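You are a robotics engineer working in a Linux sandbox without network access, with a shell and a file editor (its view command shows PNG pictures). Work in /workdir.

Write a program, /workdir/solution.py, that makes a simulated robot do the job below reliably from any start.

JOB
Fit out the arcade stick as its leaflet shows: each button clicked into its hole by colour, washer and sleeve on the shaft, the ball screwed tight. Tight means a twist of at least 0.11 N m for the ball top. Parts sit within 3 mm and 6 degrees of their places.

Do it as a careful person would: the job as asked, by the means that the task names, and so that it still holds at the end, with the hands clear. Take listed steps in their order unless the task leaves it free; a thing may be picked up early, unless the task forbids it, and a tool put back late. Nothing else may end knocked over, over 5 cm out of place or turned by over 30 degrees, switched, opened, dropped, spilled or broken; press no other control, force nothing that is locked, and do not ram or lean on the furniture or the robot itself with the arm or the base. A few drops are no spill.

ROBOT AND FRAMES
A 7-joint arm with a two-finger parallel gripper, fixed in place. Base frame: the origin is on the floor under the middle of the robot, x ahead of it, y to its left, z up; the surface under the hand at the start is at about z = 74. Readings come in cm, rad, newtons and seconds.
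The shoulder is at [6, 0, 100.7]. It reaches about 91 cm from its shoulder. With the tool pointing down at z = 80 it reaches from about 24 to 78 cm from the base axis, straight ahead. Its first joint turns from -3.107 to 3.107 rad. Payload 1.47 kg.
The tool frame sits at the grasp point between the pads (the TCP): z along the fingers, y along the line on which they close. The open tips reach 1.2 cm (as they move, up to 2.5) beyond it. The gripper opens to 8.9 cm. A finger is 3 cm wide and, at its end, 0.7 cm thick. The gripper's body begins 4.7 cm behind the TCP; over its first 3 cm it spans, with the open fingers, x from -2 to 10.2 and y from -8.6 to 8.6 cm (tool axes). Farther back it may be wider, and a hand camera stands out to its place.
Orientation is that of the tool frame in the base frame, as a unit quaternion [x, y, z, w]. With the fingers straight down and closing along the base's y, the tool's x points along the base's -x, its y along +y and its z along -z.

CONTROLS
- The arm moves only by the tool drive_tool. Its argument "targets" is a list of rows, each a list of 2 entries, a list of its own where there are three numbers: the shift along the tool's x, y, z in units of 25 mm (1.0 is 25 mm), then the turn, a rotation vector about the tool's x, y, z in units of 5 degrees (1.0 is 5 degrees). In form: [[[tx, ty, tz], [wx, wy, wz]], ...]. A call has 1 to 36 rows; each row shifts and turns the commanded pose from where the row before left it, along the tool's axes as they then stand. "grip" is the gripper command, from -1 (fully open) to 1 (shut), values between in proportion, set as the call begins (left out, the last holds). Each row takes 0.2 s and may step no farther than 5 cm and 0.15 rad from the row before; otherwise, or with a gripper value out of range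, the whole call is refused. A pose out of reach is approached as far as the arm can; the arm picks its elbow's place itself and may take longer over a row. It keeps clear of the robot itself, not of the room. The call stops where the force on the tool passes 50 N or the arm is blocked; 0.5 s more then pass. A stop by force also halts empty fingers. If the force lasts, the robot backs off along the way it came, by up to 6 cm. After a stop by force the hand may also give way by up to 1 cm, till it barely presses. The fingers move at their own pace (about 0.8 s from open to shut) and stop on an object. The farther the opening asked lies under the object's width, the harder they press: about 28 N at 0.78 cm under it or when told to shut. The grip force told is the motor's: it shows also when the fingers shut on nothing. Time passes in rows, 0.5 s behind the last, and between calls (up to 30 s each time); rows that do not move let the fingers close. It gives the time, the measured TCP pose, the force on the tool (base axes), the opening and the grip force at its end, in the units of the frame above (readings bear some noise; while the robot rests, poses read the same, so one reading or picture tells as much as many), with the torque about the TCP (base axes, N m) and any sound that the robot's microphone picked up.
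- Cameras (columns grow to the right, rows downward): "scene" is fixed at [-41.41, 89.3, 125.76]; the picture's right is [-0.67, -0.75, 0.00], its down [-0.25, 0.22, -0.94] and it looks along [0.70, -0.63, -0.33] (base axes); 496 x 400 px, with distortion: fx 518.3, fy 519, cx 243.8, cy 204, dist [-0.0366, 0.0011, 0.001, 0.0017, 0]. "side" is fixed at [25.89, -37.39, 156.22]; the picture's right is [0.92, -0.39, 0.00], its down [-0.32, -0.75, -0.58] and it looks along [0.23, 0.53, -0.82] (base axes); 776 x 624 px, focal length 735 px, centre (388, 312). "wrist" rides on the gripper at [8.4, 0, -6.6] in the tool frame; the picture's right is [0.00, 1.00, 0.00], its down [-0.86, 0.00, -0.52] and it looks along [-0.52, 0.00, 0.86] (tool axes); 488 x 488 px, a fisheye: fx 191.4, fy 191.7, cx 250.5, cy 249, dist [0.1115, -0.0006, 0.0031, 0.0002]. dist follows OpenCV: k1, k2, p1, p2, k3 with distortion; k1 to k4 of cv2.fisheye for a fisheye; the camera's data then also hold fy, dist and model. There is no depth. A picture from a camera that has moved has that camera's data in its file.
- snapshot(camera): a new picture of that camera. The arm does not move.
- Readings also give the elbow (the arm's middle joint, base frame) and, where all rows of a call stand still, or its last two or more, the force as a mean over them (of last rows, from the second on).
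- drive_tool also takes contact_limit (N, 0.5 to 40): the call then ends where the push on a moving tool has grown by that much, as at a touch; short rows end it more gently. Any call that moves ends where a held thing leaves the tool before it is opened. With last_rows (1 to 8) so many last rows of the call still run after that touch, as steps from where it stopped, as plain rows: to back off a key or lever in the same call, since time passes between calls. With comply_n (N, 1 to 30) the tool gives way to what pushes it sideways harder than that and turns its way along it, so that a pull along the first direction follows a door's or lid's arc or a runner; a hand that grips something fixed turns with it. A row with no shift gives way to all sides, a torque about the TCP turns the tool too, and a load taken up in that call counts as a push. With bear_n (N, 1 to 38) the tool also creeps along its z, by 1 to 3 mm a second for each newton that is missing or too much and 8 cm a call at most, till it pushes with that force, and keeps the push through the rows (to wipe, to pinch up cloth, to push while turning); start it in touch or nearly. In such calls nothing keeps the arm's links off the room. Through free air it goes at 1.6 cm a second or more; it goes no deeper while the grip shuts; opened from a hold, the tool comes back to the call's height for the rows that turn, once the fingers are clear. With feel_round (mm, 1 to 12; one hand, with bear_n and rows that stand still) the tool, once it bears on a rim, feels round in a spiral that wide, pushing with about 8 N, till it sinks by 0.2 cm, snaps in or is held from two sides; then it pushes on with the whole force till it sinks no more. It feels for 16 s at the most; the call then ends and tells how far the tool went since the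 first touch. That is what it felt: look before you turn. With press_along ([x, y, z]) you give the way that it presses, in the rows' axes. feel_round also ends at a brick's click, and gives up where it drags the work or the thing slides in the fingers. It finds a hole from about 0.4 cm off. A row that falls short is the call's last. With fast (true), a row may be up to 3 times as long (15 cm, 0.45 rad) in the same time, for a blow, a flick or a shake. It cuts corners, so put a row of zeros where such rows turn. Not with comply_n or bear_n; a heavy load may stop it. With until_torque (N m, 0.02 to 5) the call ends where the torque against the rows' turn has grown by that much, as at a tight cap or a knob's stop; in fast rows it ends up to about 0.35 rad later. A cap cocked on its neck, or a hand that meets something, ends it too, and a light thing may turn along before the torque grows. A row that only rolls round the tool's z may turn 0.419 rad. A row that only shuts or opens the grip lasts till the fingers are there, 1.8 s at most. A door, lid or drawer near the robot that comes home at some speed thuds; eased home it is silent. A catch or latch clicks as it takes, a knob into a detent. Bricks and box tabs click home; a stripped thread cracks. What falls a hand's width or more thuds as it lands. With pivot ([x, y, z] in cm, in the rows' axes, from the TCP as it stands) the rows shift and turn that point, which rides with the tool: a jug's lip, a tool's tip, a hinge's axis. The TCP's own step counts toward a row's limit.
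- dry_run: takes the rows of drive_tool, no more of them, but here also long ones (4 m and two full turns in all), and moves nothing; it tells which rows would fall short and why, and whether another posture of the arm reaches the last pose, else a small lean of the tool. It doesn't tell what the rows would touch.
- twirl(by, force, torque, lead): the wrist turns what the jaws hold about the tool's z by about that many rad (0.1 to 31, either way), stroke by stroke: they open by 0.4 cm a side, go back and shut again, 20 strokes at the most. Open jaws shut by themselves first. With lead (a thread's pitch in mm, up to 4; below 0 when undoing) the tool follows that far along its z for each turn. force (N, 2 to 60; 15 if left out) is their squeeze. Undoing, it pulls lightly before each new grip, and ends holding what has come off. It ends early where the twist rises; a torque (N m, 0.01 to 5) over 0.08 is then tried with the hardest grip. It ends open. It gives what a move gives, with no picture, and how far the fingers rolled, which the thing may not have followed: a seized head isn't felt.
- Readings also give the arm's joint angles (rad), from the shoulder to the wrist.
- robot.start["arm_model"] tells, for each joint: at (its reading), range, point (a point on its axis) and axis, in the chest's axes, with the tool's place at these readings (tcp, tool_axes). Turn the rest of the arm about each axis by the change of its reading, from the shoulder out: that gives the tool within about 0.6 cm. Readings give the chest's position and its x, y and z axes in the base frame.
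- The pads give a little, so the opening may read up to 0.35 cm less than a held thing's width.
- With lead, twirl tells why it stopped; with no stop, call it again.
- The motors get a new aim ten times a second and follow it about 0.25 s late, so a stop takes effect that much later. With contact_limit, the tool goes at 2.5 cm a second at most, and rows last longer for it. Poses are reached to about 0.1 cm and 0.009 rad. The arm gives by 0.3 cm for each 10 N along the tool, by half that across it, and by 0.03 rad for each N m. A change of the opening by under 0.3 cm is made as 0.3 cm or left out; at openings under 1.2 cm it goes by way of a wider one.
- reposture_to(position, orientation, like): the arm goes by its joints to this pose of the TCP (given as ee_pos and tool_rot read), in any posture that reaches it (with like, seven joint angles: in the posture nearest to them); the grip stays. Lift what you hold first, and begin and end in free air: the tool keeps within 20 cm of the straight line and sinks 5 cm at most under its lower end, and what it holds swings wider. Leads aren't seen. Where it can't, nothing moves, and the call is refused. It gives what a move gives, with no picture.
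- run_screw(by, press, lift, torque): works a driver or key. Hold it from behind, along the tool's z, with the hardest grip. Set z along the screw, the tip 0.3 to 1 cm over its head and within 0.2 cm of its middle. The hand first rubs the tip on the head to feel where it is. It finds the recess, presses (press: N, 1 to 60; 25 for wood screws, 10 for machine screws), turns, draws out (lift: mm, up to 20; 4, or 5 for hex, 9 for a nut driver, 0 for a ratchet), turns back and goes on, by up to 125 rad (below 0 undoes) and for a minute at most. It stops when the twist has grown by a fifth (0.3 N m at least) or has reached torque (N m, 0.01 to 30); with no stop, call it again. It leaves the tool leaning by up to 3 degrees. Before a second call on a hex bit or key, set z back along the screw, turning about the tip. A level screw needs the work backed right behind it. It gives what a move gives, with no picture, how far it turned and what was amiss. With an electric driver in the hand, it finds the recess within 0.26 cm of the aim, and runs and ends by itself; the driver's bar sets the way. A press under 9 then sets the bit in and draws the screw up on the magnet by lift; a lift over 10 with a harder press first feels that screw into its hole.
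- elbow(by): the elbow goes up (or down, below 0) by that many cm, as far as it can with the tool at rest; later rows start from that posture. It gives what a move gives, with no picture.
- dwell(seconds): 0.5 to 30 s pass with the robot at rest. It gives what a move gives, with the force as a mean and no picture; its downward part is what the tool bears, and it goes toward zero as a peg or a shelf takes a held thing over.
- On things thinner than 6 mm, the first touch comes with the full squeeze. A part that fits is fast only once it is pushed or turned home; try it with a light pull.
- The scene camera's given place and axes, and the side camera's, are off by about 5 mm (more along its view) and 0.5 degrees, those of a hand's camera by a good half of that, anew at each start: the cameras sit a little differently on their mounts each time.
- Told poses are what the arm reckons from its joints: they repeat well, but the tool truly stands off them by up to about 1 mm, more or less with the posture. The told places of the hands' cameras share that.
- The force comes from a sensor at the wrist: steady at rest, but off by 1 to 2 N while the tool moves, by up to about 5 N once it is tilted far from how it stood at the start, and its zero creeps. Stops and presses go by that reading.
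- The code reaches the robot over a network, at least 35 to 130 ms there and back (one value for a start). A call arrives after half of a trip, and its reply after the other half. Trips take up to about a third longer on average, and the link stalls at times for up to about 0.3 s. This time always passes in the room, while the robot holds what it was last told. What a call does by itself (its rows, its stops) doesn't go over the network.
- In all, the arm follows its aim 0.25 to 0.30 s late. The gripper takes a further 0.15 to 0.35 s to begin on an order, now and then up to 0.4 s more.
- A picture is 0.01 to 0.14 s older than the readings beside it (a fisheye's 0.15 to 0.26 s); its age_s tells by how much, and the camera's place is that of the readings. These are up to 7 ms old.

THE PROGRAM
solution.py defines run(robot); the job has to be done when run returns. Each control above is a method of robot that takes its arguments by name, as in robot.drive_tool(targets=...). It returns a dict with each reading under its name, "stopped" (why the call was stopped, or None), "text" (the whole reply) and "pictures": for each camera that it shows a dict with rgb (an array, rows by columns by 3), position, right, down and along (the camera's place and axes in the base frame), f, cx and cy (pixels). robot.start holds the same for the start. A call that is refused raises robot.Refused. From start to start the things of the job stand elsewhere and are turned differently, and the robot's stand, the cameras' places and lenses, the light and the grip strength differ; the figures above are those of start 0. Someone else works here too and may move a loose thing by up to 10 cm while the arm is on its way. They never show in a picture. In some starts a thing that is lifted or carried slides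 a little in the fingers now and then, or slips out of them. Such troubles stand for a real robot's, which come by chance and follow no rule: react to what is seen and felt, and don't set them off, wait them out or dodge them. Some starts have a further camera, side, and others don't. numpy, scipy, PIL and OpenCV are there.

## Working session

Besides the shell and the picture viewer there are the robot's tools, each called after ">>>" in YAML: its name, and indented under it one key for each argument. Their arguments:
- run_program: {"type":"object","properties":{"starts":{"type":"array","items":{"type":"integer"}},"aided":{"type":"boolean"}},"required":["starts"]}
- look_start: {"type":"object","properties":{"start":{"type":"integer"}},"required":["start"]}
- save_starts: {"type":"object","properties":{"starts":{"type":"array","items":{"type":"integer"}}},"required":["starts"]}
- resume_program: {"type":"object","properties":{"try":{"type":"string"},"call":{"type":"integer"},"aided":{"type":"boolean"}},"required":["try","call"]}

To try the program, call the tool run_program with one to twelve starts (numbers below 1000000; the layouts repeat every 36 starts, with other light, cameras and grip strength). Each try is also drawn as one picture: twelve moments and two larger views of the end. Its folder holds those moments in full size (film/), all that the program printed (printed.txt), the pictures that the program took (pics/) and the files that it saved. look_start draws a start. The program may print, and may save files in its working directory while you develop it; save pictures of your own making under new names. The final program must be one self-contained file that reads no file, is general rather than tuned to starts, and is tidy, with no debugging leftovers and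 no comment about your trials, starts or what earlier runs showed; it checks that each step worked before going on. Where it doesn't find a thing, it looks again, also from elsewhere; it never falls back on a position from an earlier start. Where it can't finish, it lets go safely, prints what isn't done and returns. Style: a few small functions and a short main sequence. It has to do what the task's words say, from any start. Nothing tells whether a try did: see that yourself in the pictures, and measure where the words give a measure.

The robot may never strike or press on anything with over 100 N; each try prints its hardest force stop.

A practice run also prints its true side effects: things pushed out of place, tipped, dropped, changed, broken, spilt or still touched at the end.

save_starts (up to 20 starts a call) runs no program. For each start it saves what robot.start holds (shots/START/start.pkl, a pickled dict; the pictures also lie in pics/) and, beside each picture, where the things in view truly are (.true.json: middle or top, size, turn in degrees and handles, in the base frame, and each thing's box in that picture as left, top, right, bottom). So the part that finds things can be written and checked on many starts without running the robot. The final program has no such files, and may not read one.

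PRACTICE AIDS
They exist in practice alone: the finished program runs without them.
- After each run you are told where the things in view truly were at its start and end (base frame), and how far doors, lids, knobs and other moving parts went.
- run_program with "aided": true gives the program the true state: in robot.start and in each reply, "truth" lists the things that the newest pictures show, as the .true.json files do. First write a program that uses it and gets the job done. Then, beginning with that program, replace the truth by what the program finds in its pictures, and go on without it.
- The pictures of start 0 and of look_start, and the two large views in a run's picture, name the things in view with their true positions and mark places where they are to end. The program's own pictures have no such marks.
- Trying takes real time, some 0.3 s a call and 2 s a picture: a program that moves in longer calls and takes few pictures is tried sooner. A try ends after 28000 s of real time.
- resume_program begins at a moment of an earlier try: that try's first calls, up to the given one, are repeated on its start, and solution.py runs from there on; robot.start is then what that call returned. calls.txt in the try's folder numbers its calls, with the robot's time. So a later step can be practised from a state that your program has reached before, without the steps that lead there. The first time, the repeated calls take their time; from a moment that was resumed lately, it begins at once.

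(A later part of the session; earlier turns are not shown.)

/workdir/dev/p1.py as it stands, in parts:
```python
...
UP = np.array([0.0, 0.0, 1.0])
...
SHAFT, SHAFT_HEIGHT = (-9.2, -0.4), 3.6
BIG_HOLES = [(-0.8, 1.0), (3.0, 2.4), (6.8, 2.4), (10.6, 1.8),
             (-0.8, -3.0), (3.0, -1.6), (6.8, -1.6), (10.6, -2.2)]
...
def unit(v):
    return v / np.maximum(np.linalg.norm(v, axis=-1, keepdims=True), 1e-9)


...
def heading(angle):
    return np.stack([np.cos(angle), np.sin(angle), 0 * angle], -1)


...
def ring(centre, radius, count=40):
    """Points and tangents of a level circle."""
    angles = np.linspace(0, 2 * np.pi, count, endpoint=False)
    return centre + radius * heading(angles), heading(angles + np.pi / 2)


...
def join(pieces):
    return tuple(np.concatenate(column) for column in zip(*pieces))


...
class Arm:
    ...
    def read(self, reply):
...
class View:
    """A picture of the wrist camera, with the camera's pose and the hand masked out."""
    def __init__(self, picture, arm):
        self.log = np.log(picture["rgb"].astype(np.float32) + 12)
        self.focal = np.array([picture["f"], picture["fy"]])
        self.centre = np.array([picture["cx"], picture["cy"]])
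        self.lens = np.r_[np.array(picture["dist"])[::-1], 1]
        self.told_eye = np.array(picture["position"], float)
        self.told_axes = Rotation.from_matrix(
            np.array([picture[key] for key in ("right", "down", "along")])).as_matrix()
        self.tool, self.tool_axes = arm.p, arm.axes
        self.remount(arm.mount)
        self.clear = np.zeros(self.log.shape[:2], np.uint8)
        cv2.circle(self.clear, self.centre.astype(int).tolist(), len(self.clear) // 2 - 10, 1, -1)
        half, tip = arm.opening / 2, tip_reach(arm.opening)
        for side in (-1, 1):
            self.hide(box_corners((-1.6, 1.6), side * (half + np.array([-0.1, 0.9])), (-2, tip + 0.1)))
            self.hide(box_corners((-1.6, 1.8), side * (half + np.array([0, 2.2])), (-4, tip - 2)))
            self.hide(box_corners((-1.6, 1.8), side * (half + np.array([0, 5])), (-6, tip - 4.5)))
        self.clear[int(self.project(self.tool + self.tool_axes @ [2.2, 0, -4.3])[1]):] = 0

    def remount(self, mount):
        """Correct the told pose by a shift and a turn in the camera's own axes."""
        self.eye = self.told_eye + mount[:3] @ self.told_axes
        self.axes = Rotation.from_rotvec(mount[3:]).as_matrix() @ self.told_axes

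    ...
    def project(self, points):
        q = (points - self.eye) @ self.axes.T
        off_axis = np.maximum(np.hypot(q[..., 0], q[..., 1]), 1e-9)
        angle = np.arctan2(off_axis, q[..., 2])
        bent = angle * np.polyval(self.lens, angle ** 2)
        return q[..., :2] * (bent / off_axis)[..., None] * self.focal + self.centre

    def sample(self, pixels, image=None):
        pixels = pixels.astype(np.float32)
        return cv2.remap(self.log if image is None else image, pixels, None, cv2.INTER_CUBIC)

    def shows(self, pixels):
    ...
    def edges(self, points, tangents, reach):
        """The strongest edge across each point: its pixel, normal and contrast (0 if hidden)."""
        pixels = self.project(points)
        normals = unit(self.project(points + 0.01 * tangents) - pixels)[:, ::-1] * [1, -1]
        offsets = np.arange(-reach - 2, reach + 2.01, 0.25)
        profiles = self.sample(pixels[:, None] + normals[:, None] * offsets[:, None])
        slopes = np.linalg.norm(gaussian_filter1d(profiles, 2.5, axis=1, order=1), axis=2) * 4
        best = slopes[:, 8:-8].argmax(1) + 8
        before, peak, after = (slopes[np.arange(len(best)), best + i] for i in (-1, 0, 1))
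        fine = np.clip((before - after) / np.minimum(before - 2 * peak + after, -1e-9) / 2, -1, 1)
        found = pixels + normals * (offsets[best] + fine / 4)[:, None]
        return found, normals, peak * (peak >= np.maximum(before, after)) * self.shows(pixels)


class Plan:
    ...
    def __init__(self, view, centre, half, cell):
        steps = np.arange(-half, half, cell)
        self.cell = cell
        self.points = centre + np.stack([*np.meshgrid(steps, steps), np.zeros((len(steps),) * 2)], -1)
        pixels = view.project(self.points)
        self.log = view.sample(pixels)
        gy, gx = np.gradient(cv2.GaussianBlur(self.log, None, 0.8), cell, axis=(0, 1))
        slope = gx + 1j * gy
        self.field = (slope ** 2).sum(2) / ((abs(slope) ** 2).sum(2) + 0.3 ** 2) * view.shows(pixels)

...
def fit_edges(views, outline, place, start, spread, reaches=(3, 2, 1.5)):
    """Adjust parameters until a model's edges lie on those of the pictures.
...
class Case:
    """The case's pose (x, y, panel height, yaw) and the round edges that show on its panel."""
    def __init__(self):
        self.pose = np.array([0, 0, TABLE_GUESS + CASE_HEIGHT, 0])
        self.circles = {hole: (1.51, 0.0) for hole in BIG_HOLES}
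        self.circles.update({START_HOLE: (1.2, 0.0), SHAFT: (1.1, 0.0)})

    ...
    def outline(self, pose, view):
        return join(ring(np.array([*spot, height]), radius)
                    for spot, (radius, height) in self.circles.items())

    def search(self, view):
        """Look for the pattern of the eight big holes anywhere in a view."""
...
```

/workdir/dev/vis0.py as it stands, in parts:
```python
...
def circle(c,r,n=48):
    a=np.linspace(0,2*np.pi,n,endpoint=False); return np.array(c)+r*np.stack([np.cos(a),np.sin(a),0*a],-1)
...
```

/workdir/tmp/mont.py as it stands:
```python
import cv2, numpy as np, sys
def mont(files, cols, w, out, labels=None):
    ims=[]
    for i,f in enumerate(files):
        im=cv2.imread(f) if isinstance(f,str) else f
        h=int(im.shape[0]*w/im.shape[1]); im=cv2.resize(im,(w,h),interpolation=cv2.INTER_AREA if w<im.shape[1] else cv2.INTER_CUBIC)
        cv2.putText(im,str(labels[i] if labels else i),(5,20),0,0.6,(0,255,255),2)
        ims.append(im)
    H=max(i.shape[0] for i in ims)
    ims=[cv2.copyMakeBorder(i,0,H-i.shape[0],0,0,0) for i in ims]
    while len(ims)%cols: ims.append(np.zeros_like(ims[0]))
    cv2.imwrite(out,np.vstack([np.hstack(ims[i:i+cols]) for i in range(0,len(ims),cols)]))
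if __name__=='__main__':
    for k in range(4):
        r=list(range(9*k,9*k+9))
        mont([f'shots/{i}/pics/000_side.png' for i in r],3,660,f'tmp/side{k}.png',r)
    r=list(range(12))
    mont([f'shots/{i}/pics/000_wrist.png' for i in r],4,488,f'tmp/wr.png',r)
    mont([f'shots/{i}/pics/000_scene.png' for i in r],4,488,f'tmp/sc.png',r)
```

```bash
cd /workdir; python3 - <<'E'
s=open('dev/p1.py').read()
s=s.replace('''        self.log = np.log(picture["rgb"].astype(np.float32) + 12)
''','''        self.rgb = picture["rgb"].astype(np.float32)
''').replace("np.zeros(self.log.shape[:2], np.uint8)","np.zeros(self.rgb.shape[:2], np.uint8)")
s=s.replace('''    def sample(self, pixels, image=None):
        pixels = pixels.astype(np.float32)
        return cv2.remap(self.log if image is None else image, pixels, None, cv2.INTER_CUBIC)
''','''    def sample(self, pixels):
        return np.maximum(cv2.remap(self.rgb, pixels.astype(np.float32), None, cv2.INTER_CUBIC), 0)
''')
s=s.replace('''axis=2) * 4
''','''axis=2)
        slopes *= 4 / (profiles.mean((1, 2))[:, None] + 12)
''')
s=s.replace("self.log = view.sample(pixels)","self.log = np.log(view.sample(pixels) + 12)")
open('dev/p1.py','w').write(s)
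E
cat > tmp/lib.py <<'E'
import sys; sys.path[:0]=['dev','tmp']
import pickle, json, time, glob, numpy as np, cv2
from mont import mont
np.set_printoptions(precision=3,suppress=True,linewidth=170)
class A: pass
def mk(View,l,mount=None):
    a=A(); a.p=l['p']; a.axes=l['axes']; a.opening=l['opening']; a.mount=l['mount'] if mount is None else mount
    return View(l['pic'],a)
def load(d): return pickle.load(open(f'runs/{d}/log.pkl','rb'))
E
cat > tmp/t6.py <<'E'
from lib import *
from p1 import *
def calib(L,z,lens=False):
    case=Case(); case.pose[2]=z
    views=[mk(View,l,np.zeros(6)) for l in L if l['tag']=='calib']
    def place(x, view, points):
        view.remount(x[4:10])
        if lens: view.focal=np.array([191.4,191.7])*(1+x[10]); view.centre=np.array([250.5,249])+x[11:13]
        return Case.place(x, view, points)
    corners = np.array([[*h, 0] for h in BIG_HOLES]); seen=[]
    for view in views:
        case.search(view)
        pose, share = fit_edges([view], case.outline, Case.place, case.pose, np.array([1, 1, 2, 0.1]), (5, 3, 2))
        seen.append(view.project(Case.place(pose, view, corners)))
    x0 = np.r_[case.pose, np.zeros(6)]; spread = np.array([2, 2, 0.005, 0.1, 0.5, 0.5, 1, 0.01, 0.01, 0.01])
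    if lens: x0=np.r_[x0,0,0,0]; spread=np.r_[spread,.01,3,3]
    x = least_squares(lambda x: np.r_[np.ravel([v.project(place(x, v, corners)) - s for v, s in zip(views, seen)]), (x - x0) / spread], x0, x_scale=spread).x
    x, shares = fit_edges(views, case.outline, place, x, spread)
    return x,shares
if __name__=='__main__':
  for s in (1,2,13):
    L=load(f'007_start{s}'); z=[l for l in L if l['tag']=='over'][0]['case'][2]
    x,sh=calib(L,z,True); print(s,x,sh)
    x,sh=calib(L,z); print(s,x,sh)
    for l in L:
        if l['tag']=='over':
            c=Case(); c.pose=x[:4].copy(); c.circles=l['circles']; v=mk(View,l,x[4:10])
            pose, shares = fit_edges([v], c.outline, c.place, c.pose, np.array([1, 1, 0.003, 0.1])); print((pose-c.pose)[[0,1,3]],shares.round(2),end=' ')
    print()
E
cd /workdir; PYTHONPATH=tmp python3 tmp/t6.py
```

```text
Traceback (most recent call last):
  File "/workdir/tmp/t6.py", line 1, in <module>
    from lib import *
  File "/workdir/tmp/lib.py", line 2, in <module>
    import pickle, json, time, glob, numpy as np, cv2
ModuleNotFoundError: No module named 'cv2'
```

```bash
cd /workdir; python3 tmp/t6.py
```

```text
1 [48.639  8.7   79.79   1.636 -0.099 -0.167 -0.393  0.021 -0.006  0.012  0.002  0.803  3.552] [0.897 0.882 0.9   0.873 0.9  ]
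1 [48.645  8.7   79.79   1.638 -0.138 -0.281 -0.307  0.008 -0.005  0.014] [0.887 0.877 0.907 0.882 0.895]
[0.065 0.067 0.   ] [0.82] [0.05  0.092 0.   ] [0.69] [0.112 0.079 0.002] [0.62] [ 0.185 -0.144 -0.01 ] [0.52] [-0.007  0.053 -0.004] [0.67] [0.038 0.071 0.001] [0.59] [ 0.091  0.052 -0.002] [0.47] [ 0.089  0.052 -0.007] [0.53] [0.131 0.174 0.   ] [0.52] [-0.077  0.072 -0.   ] [0.5] [-0.102  0.034 -0.003] [0.65] [-0.069  0.075 -0.002] [0.59] 
2 [48.331 14.721 79.77  -1.575  0.276 -0.169 -0.71   0.012  0.006 -0.001  0.015 -0.782  2.284] [0.985 0.973 0.983 0.983 0.985]
2 [48.333 14.721 79.77  -1.576  0.292 -0.213 -0.374  0.002  0.003 -0.002] [0.985 0.973 0.98  0.98  0.99 ]
[ 0.034  0.033 -0.   ] [0.83] [-0.005  0.024 -0.   ] [0.82] [-0.003  0.017  0.   ] [0.81] [-0.074  0.011  0.   ] [0.87] [ 0.001  0.1   -0.003] [0.75] [-0.06   0.032 -0.001] [0.66] [-0.011  0.064 -0.001] [0.61] [-0.062  0.028  0.001] [0.63] [0.007 0.003 0.001] [0.6] [-0.007  0.095 -0.003] [0.55] [ 0.061 -0.014 -0.002] [0.46] [0.094 0.035 0.003] [0.43] 
13 [33.738 52.022 79.78  -0.907  0.161 -0.071 -0.724  0.018 -0.001  0.003  0.01  -0.831  3.25 ] [0.877 0.87  0.863 0.875 0.873]
13 [33.742 52.023 79.78  -0.908  0.177 -0.154 -0.486  0.005 -0.004  0.001] [0.873 0.863 0.868 0.877 0.863]
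[ 0.054 -0.135  0.002] [0.65] [ 0.028 -0.085 -0.   ] [0.71] [-0.012 -0.05  -0.003] [0.72] [ 0.015 -0.02  -0.001] [0.72] [ 0.079 -0.011 -0.007] [0.61] [ 0.053 -0.012 -0.005] [0.46] [0.11  0.02  0.001] [0.42] [ 0.051 -0.016  0.   ] [0.42] [-0.02  -0.102  0.001] [0.55] [ 0.172 -0.045 -0.008] [0.57] [ 0.039 -0.11  -0.031] [0.34] [-0.045 -0.095 -0.004] [0.41] 
```

```bash
cd /workdir; cat >> tmp/lib.py <<'E'
def overlay(v,pts,tan,half=None,reach=2,scale=5,gain=1.3,size=None):
    px=v.project(pts); f,n,c=v.edges(pts,tan,reach)
    lo=np.maximum(px.min(0)-8,0).astype(int); hi=np.minimum(px.max(0)+8,487).astype(int)
    w=max(hi-lo); mid=(lo+hi)//2; lo=np.clip(mid-w//2,0,488-w); hi=lo+w
    if size: scale=size/w
    im=cv2.resize(np.clip(v.rgb[lo[1]:hi[1],lo[0]:hi[0],::-1]*gain,0,255).astype(np.uint8),None,fx=scale,fy=scale,interpolation=cv2.INTER_CUBIC)
    for q,g,k in zip(px,f,c):
        if k>0.027: cv2.circle(im,tuple(((g-lo+.5)*scale*4).astype(int).tolist()),5,(255,0,255),-1,cv2.LINE_AA,2)
        cv2.circle(im,tuple(((q-lo+.5)*scale*4).astype(int).tolist()),4,(0,255,0),-1,cv2.LINE_AA,2)
    return im
E
cat > tmp/t7.py <<'E'
from t6 import *
L=load('007_start1'); z=79.79
x,sh=calib(L,z); c=Case(); c.pose=x[:4]
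ims=[]
for l in [l for l in L if l['tag']=='calib'][:1]+[l for l in L if l['tag']=='over'][3:7:3]:
    v=mk(View,l,x[4:10]); c.circles=dict(l.get('circles',c.circles)); c.circles.pop(SHAFT); p,t=c.outline(None,None)
    P=c.place(c.pose,v,p); ims.append(overlay(v,P,c.place(c.pose,v,p+t)-P,size=660))
mont(ims,3,660,'tmp/a.png')
E
python3 tmp/t7.py
```

```text
(no output)
```

View /workdir/tmp/a.png

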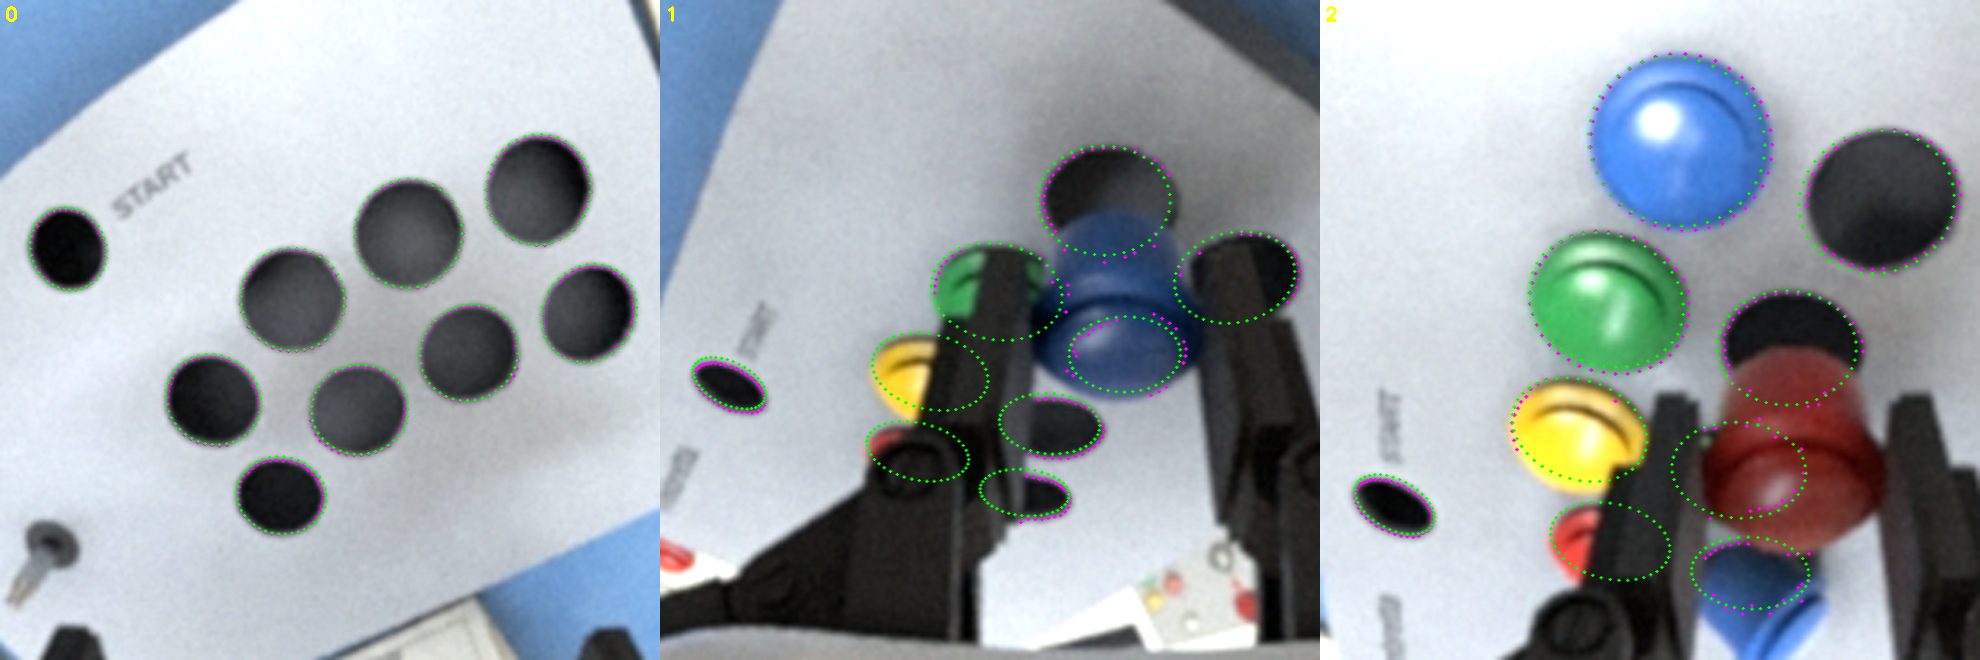

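```bash
cd /workdir; cat > tmp/t8.py <<'E'
from t6 import *
import p1
for gam in (1,1.6,2.2):
  class V2(p1.View):
    def __init__(s,pic,a):
        super().__init__(pic,a); s.rgb=(255*(s.rgb/255)**gam).astype(np.float32)
  import t6; t6.View=V2
  for s in (1,2,13):
    L=load(f'007_start{s}'); z=[l for l in L if l['tag']=='over'][0]['case'][2]
    x,sh=calib(L,z); c=Case(); c.pose=x[:4]; A=[]; T=[]
    for l in L:
        if l['tag']!='calib': continue
        v=mk(V2,l,x[4:]); pose,_=fit_edges([v], c.outline, c.place, c.pose, np.array([1, 1, 1, 0.1])); T.append(pose[:3]-c.pose[:3])
        for h in BIG_HOLES:
            p,t=ring(c.place(pose,v,np.r_[h,0]),1.51); f,n,k=v.edges(p,t,2); o=np.cross(t,UP); sg=np.sign(np.sum((v.project(p+.01*o)-v.project(p))*n,1))
            d=p-v.eye; A+=list(zip((np.sum(d*o,1)/-d[:,2])[k>.03],(np.sum((f-v.project(p))*n,1)*sg)[k>.03]))
    A=np.array(A)
    print(gam,s,x[[0,1,4,5,6,7,8,9]],sh.mean().round(2),np.array([np.median(A[(A[:,0]>lo)&(A[:,0]<lo+.2),1]) for lo in np.arange(-.6,.5,.2)]).round(2),np.std(A[:,1]).round(2),np.std(T,0))
E
python3 tmp/t8.py
```

```text
1 1 [48.645  8.7   -0.138 -0.281 -0.307  0.008 -0.005  0.014] 0.89 [-0.76 -0.43 -0.18 -0.25 -0.26 -0.2 ] 0.3 [0.018 0.02  0.024]
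1 2 [48.333 14.721  0.292 -0.213 -0.374  0.002  0.003 -0.002] 0.98 [-0.11 -0.09  0.05  0.02 -0.09 -0.19] 0.25 [0.012 0.007 0.027]
1 13 [33.742 52.023  0.177 -0.154 -0.486  0.005 -0.004  0.001] 0.87 [-0.61 -0.41 -0.15 -0.16 -0.24 -0.27] 0.27 [0.021 0.027 0.051]
1.6 1 [48.659  8.703 -0.191 -0.194 -0.204  0.002 -0.008  0.018] 0.98 [-0.14 -0.03  0.04 -0.02 -0.03 -0.08] 0.21 [0.016 0.017 0.019]
1.6 2 [48.33  14.721  0.303 -0.205 -0.333  0.001  0.003 -0.001] 0.98 [0.16 0.1  0.19 0.17 0.09 0.01] 0.23 [0.01  0.009 0.019]
1.6 13 [33.735 52.021  0.226 -0.134 -0.394  0.003 -0.002  0.003] 0.97 [-0.03 -0.01  0.06  0.05 -0.02 -0.12] 0.22 [0.021 0.027 0.03 ]
2.2 1 [48.642  8.698 -0.17  -0.188 -0.169  0.001 -0.006  0.012] 0.98 [0.15 0.22 0.22 0.18 0.16 0.1 ] 0.21 [0.015 0.018 0.024]
2.2 2 [48.33  14.72   0.312 -0.201 -0.303  0.     0.003  0.   ] 0.96 [0.37 0.24 0.27 0.27 0.18 0.12] 0.24 [0.01  0.01  0.016]
2.2 13 [33.737 52.02   0.232 -0.146 -0.357  0.003 -0.002  0.003] 0.94 [0.23 0.17 0.22 0.22 0.14 0.07] 0.23 [0.022 0.027 0.022]
```

```bash
cd /workdir; python3 - <<'E'
s=open('dev/p1.py').read()
s=s.replace('''        profiles = self.sample(pixels[:, None] + normals[:, None] * offsets[:, None])
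        slopes = np.linalg.norm(gaussian_filter1d(profiles, 2.5, axis=1, order=1), axis=2)
        slopes *= 4 / (profiles.mean((1, 2))[:, None] + 12)
''','''        light = (self.sample(pixels[:, None] + normals[:, None] * offsets[:, None]) / 255) ** 2.2
        slopes = np.linalg.norm(gaussian_filter1d(light, 2.5, axis=1, order=1), axis=2)
        slopes *= 1.8 / (light.mean((1, 2))[:, None] + 0.005)
''').replace("(1.51, 0.0)","(1.53, 0.0)").replace("(1.2, 0.0), SHAFT: (1.1, 0.0)","(1.22, 0.0), SHAFT: (1.11, 0.0)")
open('dev/p1.py','w').write(s)
E
cat > dev/p2.py <<'E'


# ---------------------------------------------------------------- the parts

@dataclass(frozen=True)
class Kind:
    """A round part. Heights count along its axis from where the fingers take it."""
    name: str
    discs: tuple  # (radius, from, to) of the cylinders that make it up
    rims: tuple   # (radius, height) of edges that show inside its outline
    overlap: float  # how far the finger tips reach past the grip

    @property
    def width(self):
        return 2 * self.discs[0][0]

    @property
    def bottom(self):
        return min(low for _, low, _ in self.discs)

    def outline(self, eye):
        """Points and tangents of the edges seen from `eye`, all in the part's own frame."""
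        if self is BALL:
            radius, distance = self.width / 2, np.linalg.norm(eye)
            facing = Rotation.align_vectors([eye], [UP])[0]
            circle = ring(UP * radius ** 2 / distance, radius * np.sqrt(1 - (radius / distance) ** 2))
            return tuple(facing.apply(vectors) for vectors in circle)
        pieces = []
        for radius, low, high in self.discs:
            pieces += [ring(low * UP, radius), ring(high * UP, radius)]
            spread = np.arccos(min(radius / np.hypot(*eye[:2]), 1))
            heights = np.arange(low + 0.2, high - 0.1, 0.2)[:, None] * UP
            for side in np.arctan2(eye[1], eye[0]) + np.array([-spread, spread]):
                pieces.append((radius * heading(side) + heights, 0 * heights + UP))
        outer = sum(len(points) for points, _ in pieces)
        points, tangents = join(pieces + [ring(height * UP, radius) for radius, height in self.rims])
        steps = np.arange(-4, 4, 0.08)
        probes = points[:, None] + unit(eye - points)[:, None] * steps[:, None]
        radii, heights = np.hypot(probes[..., 0], probes[..., 1]), probes[..., 2]
        solid = np.any([(radii < radius - 0.02) & (heights > low + 0.01) & (heights < high - 0.01)
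                        for radius, low, high in self.discs], 0)
        solid[outer:, steps < 0.1] = False
        seen = ~solid.any(1)
        return points[seen], tangents[seen]


BUTTON = Kind("button", ((1.65, -0.05, 0.08), (1.45, -2.05, -0.04), (1.25, 0.06, 0.62)), (), 0.5)
WHITE = Kind("white button", ((1.35, -0.05, 0.08), (1.15, -2.05, -0.04), (0.98, 0.06, 0.62)), (), 0.5)
WASHER = Kind("washer", ((1.9, -0.1, 0.1),), ((0.5, 0.05),), 0.4)
SLEEVE = Kind("sleeve", ((0.7, -1.2, 1.2),), ((0.48, 1.2),), 0.2)
BALL = Kind("ball", ((1.75, -1.45, 1.75),), (), 0.8)


@dataclass
class Part:
    kind: Kind
    centre: np.ndarray
    axis: np.ndarray
    score: float = 0.0

    def fitted(self, views, spread, frame=np.eye(3), reaches=(3, 2, 1.5)):
        """The part as it best fits the views; `spread` bounds its shifts and turns in `frame`."""
        own = Rotation.align_vectors([self.axis], [UP])[0].as_matrix()

        def pose(x):
            return self.centre + frame @ x[:3], Rotation.from_rotvec(frame @ x[3:]).as_matrix() @ own

        def outline(x, view):
            centre, axes = pose(x)
            return self.kind.outline((view.eye - centre) @ axes)

        def place(x, view, points):
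            centre, axes = pose(x)
            return centre + points @ axes.T

        x, shares = fit_edges(views, outline, place, np.zeros(6), np.array(spread), reaches)
        centre, axes = pose(x)
        return Part(self.kind, centre, axes[:, 2], shares.mean())
E
cat dev/p1.py dev/p2.py > dev/cur.py
cat >> tmp/lib.py <<'E'
def show(M,v,part,size=330,gain=1.4):
    own=M.Rotation.align_vectors([part.axis],[M.UP])[0].as_matrix(); p,t=part.kind.outline((v.eye-part.centre)@own)
    return overlay(v,part.centre+p@own.T,t@own.T,size=size,gain=gain)
E
cat > tmp/t9.py <<'E'
from lib import *
import cur as M
from cur import *
def best(L):
    z=[l for l in L if l['tag']=='over'][0]['case']; case=Case(); case.pose=z.copy()
    ls=[l for l in L if l['tag'] in('calib','survey')]
    views=[mk(View,l) for l in ls]
    def place(x, view, points):
        view.remount(x[4:10]); return Case.place(x, view, points)
    x=np.r_[z,L[-1]['mount']]; spread = np.array([2, 2, 0.005, 0.1, 0.5, 0.5, 1, 0.02, 0.02, 0.02])
    for k in range(2): x, sh = fit_edges(views, case.outline, place, x, spread,(4,3,2,1.5))
    return x,sh
KI={'small white button':WHITE,'dust washer':WASHER,'shaft sleeve':SLEEVE,'ball top':BALL}
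if __name__=='__main__':
  ims=[]
  for s in (1,2,13):
    L=load(f'007_start{s}'); x,sh=best(L); print(s,x,sh.round(2)); pickle.dump(x,open(f'tmp/best{s}.pkl','wb'))
    for i,l in enumerate(L):
        if l['tag']=='hover':
            k=KI.get(l['kind'],BUTTON); vs=[mk(View,L[i-1],x[4:]),mk(View,l,x[4:])]
            c=np.array(l['centre']); c[2]={WASHER:75.3,SLEEVE:75.6,BALL:75.85}.get(k,76.45)
            p=Part(k,c,UP).fitted(vs,[1,1,1,.001,.001,.001])
            h=L[i+1]; v=mk(View,h,x[4:]); c2=h['p']+h['axes']@(h['hold']+(p.centre-c)@l['axes']*[1,0,1])+ (UP*(c[2]-(l['centre'][2]-{WASHER:0,SLEEVE:0,BALL:.15}.get(k,-.65))))
            q=Part(k,c2,UP).fitted([v],[.3,.3,.01,.001,.001,.001],h['axes']); q2=Part(k,c2,UP).fitted([v],[.3,.3,.3,.001,.1,.001],h['axes'])
            print(l['kind'][:12].ljust(12),p.centre-c,round(p.score,2),'held',(q.centre-c2)@h['axes'],round(q.score,2),'free',(q2.centre-c2)@h['axes'],(q2.axis@h['axes'])[0].round(3),round(q2.score,2))
            if s==2 and (k is not BUTTON or 'yellow' in l['kind'] and len(ims)<3): ims+=[show(M,vs[0],p),show(M,vs[1],p),show(M,v,q,gain=2)]
  mont([ims[3*j+i] for i in range(3) for j in range(5)],5,330,'tmp/a.png')
E
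python3 tmp/t9.py
```

```text
1 [48.614  8.705 79.79   1.629 -0.011 -0.264 -0.246  0.006  0.004  0.008] [0.94 0.98 0.99 0.99 0.99 0.99 0.99 0.99]
red arcade b [-0.081 -0.24  -0.049] 0.69 held [-0.048  0.102 -0.004] 0.76 free [ 0.207  0.105 -0.163] 0.111 0.88
yellow arcad [ 0.022 -0.049  0.048] 0.75 held [-0.082  0.095  0.004] 0.86 free [ 0.042  0.097 -0.014] 0.103 0.9
green arcade [ 0.015 -0.078  0.133] 0.87 held [-0.044  0.13   0.009] 0.88 free [0.03  0.135 0.05 ] 0.097 0.94
blue arcade  [-0.001 -0.169  0.155] 0.82 held [-0.07   0.124  0.004] 0.8 free [0.057 0.122 0.008] 0.103 0.98
blue arcade  [ 0.025 -0.022  0.202] 0.91 held [-0.066  0.118  0.007] 0.58 free [-0.012  0.1    0.106] 0.102 0.78
green arcade [ 0.003 -0.123  0.076] 0.75 held [-0.019  0.125  0.006] 0.94 free [ 0.174  0.134 -0.061] 0.12 0.98
red arcade b [ 0.009 -0.043  0.186] 0.88 held [-0.009  0.083  0.007] 0.7 free [0.07  0.087 0.106] 0.113 1.0
yellow arcad [ 0.017 -0.173  0.213] 0.9 held [-0.056  0.116  0.005] 0.71 free [-0.024  0.131  0.102] 0.083 0.92
small white  [0.046 0.07  0.239] 0.69 held [-0.065  0.153  0.004] 0.6 free [-0.154  0.134  0.251] 0.072 0.88
dust washer  [ 0.088 -0.055 -0.018] 0.64 held [-0.087  0.135  0.002] 0.81 free [-0.172  0.136  0.091] 0.011 0.82
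shaft sleeve [ 0.085  0.011 -0.084] 0.41 held [-0.234  0.185 -0.001] 0.63 free [-0.121  0.204 -0.113] 0.013 0.63
ball top     [0.11  0.053 0.091] 0.84 held [-0.119  0.178 -0.   ] 0.96 free [-0.111  0.179 -0.009] -0.0 0.92
2 [48.352 14.717 79.77  -1.581  0.379 -0.216 -0.338  0.001  0.008 -0.004] [0.98 0.98 0.98 0.98 0.99 1.   0.53 0.99]
red arcade b [0.043 0.078 0.223] 0.87 held [-0.081  0.067  0.007] 0.54 free [-0.058  0.06   0.158] 0.102 0.85
yellow arcad [-0.003  0.012  0.138] 0.7 held [-0.016 -0.067  0.002] 0.71 free [ 0.177 -0.062 -0.013] 0.135 0.92
green arcade [0.023 0.027 0.253] 0.89 held [0.094 0.034 0.004] 0.6 free [0.094 0.    0.204] 0.108 0.88
blue arcade  [0.012 0.018 0.095] 0.85 held [-0.119  0.021  0.004] 0.84 free [ 0.061  0.017 -0.052] 0.11 0.96
blue arcade  [-0.018 -0.037  0.116] 0.91 held [ 0.009 -0.025  0.004] 0.61 free [ 0.102 -0.034  0.047] 0.106 0.82
green arcade [-0.004  0.032  0.148] 0.89 held [-0.084  0.014  0.006] 0.68 free [0.062 0.014 0.016] 0.115 1.0
red arcade b [-0.01   0.033  0.155] 0.92 held [-0.005  0.029  0.007] 0.65 free [0.094 0.026 0.068] 0.108 0.98
yellow arcad [-0.009  0.025  0.115] 0.78 held [-0.068  0.067  0.005] 0.65 free [ 0.105  0.082 -0.002] 0.134 0.92
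small white  [-0.068  0.082  0.171] 0.76 held [-0.14   0.079  0.004] 0.73 free [-0.064  0.081  0.075] 0.092 0.92
dust washer  [-0.059  0.063  0.177] 0.86 held [0.007 0.114 0.008] 0.67 free [-0.155  0.101  0.205] -0.007 0.78
shaft sleeve [ 0.167 -0.208 -0.522] 0.54 held [-0.291 -0.023 -0.004] 0.61 free [ 0.004 -0.001 -0.333] 0.028 0.59
ball top     [0.021 0.067 0.048] 0.91 held [-0.041  0.094 -0.005] 1.0 free [ 0.006  0.094 -0.056] -0.007 0.96
13 [33.743 52.012 79.781 -0.908  0.159 -0.249 -0.414  0.008 -0.006  0.001] [0.87 0.98 0.96 0.99 0.99 0.99 0.99 0.98]
red arcade b [ 0.077 -0.12   0.078] 0.81 held [-0.096 -0.004  0.006] 0.83 free [-0.006 -0.017  0.033] 0.098 0.91
yellow arcad [ 0.119 -0.068  0.172] 0.87 held [-0.012 -0.03   0.005] 0.58 free [ 0.076 -0.038  0.102] 0.125 0.92
green arcade [ 0.065 -0.2    0.115] 0.82 held [-0.034  0.004  0.007] 0.76 free [0.091 0.    0.027] 0.117 0.9
blue arcade  [ 0.038 -0.066  0.197] 0.87 held [-0.126 -0.007  0.008] 0.66 free [ 0.008 -0.004  0.058] 0.133 1.0
blue arcade  [ 0.053 -0.137  0.111] 0.85 held [-0.053 -0.016  0.005] 0.62 free [ 0.059 -0.033  0.047] 0.119 0.9
green arcade [ 0.011 -0.064  0.1  ] 0.73 held [-0.17  -0.002  0.004] 0.92 free [ 0.1   -0.005 -0.125] 0.147 0.98
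red arcade b [ 0.096 -0.148  0.019] 0.83 held [-0.104 -0.038  0.005] 0.82 free [ 0.099 -0.042 -0.075] 0.123 0.98
yellow arcad [0.077 0.016 0.291] 0.76 held [ 0.045 -0.065  0.004] 0.43 free [ 0.062 -0.024  0.239] 0.145 0.91
small white  [ 0.107 -0.075  0.176] 0.72 held [-0.198 -0.044  0.002] 0.46 free [ 0.021 -0.045 -0.062] 0.132 0.77
dust washer  [ 0.074 -0.029  0.052] 0.84 held [ 0.005 -0.082  0.009] 0.79 free [-0.095 -0.081  0.119] -0.009 0.82
shaft sleeve [ 0.14  -0.068 -0.312] 0.51 held [-0.14  -0.026 -0.003] 0.64 free [ 0.229 -0.039 -0.379] 0.361 0.67
ball top     [ 0.064 -0.082  0.226] 0.72 held [-0.022 -0.002  0.006] 0.76 free [-0.132  0.001  0.135] -0.0 0.92
```

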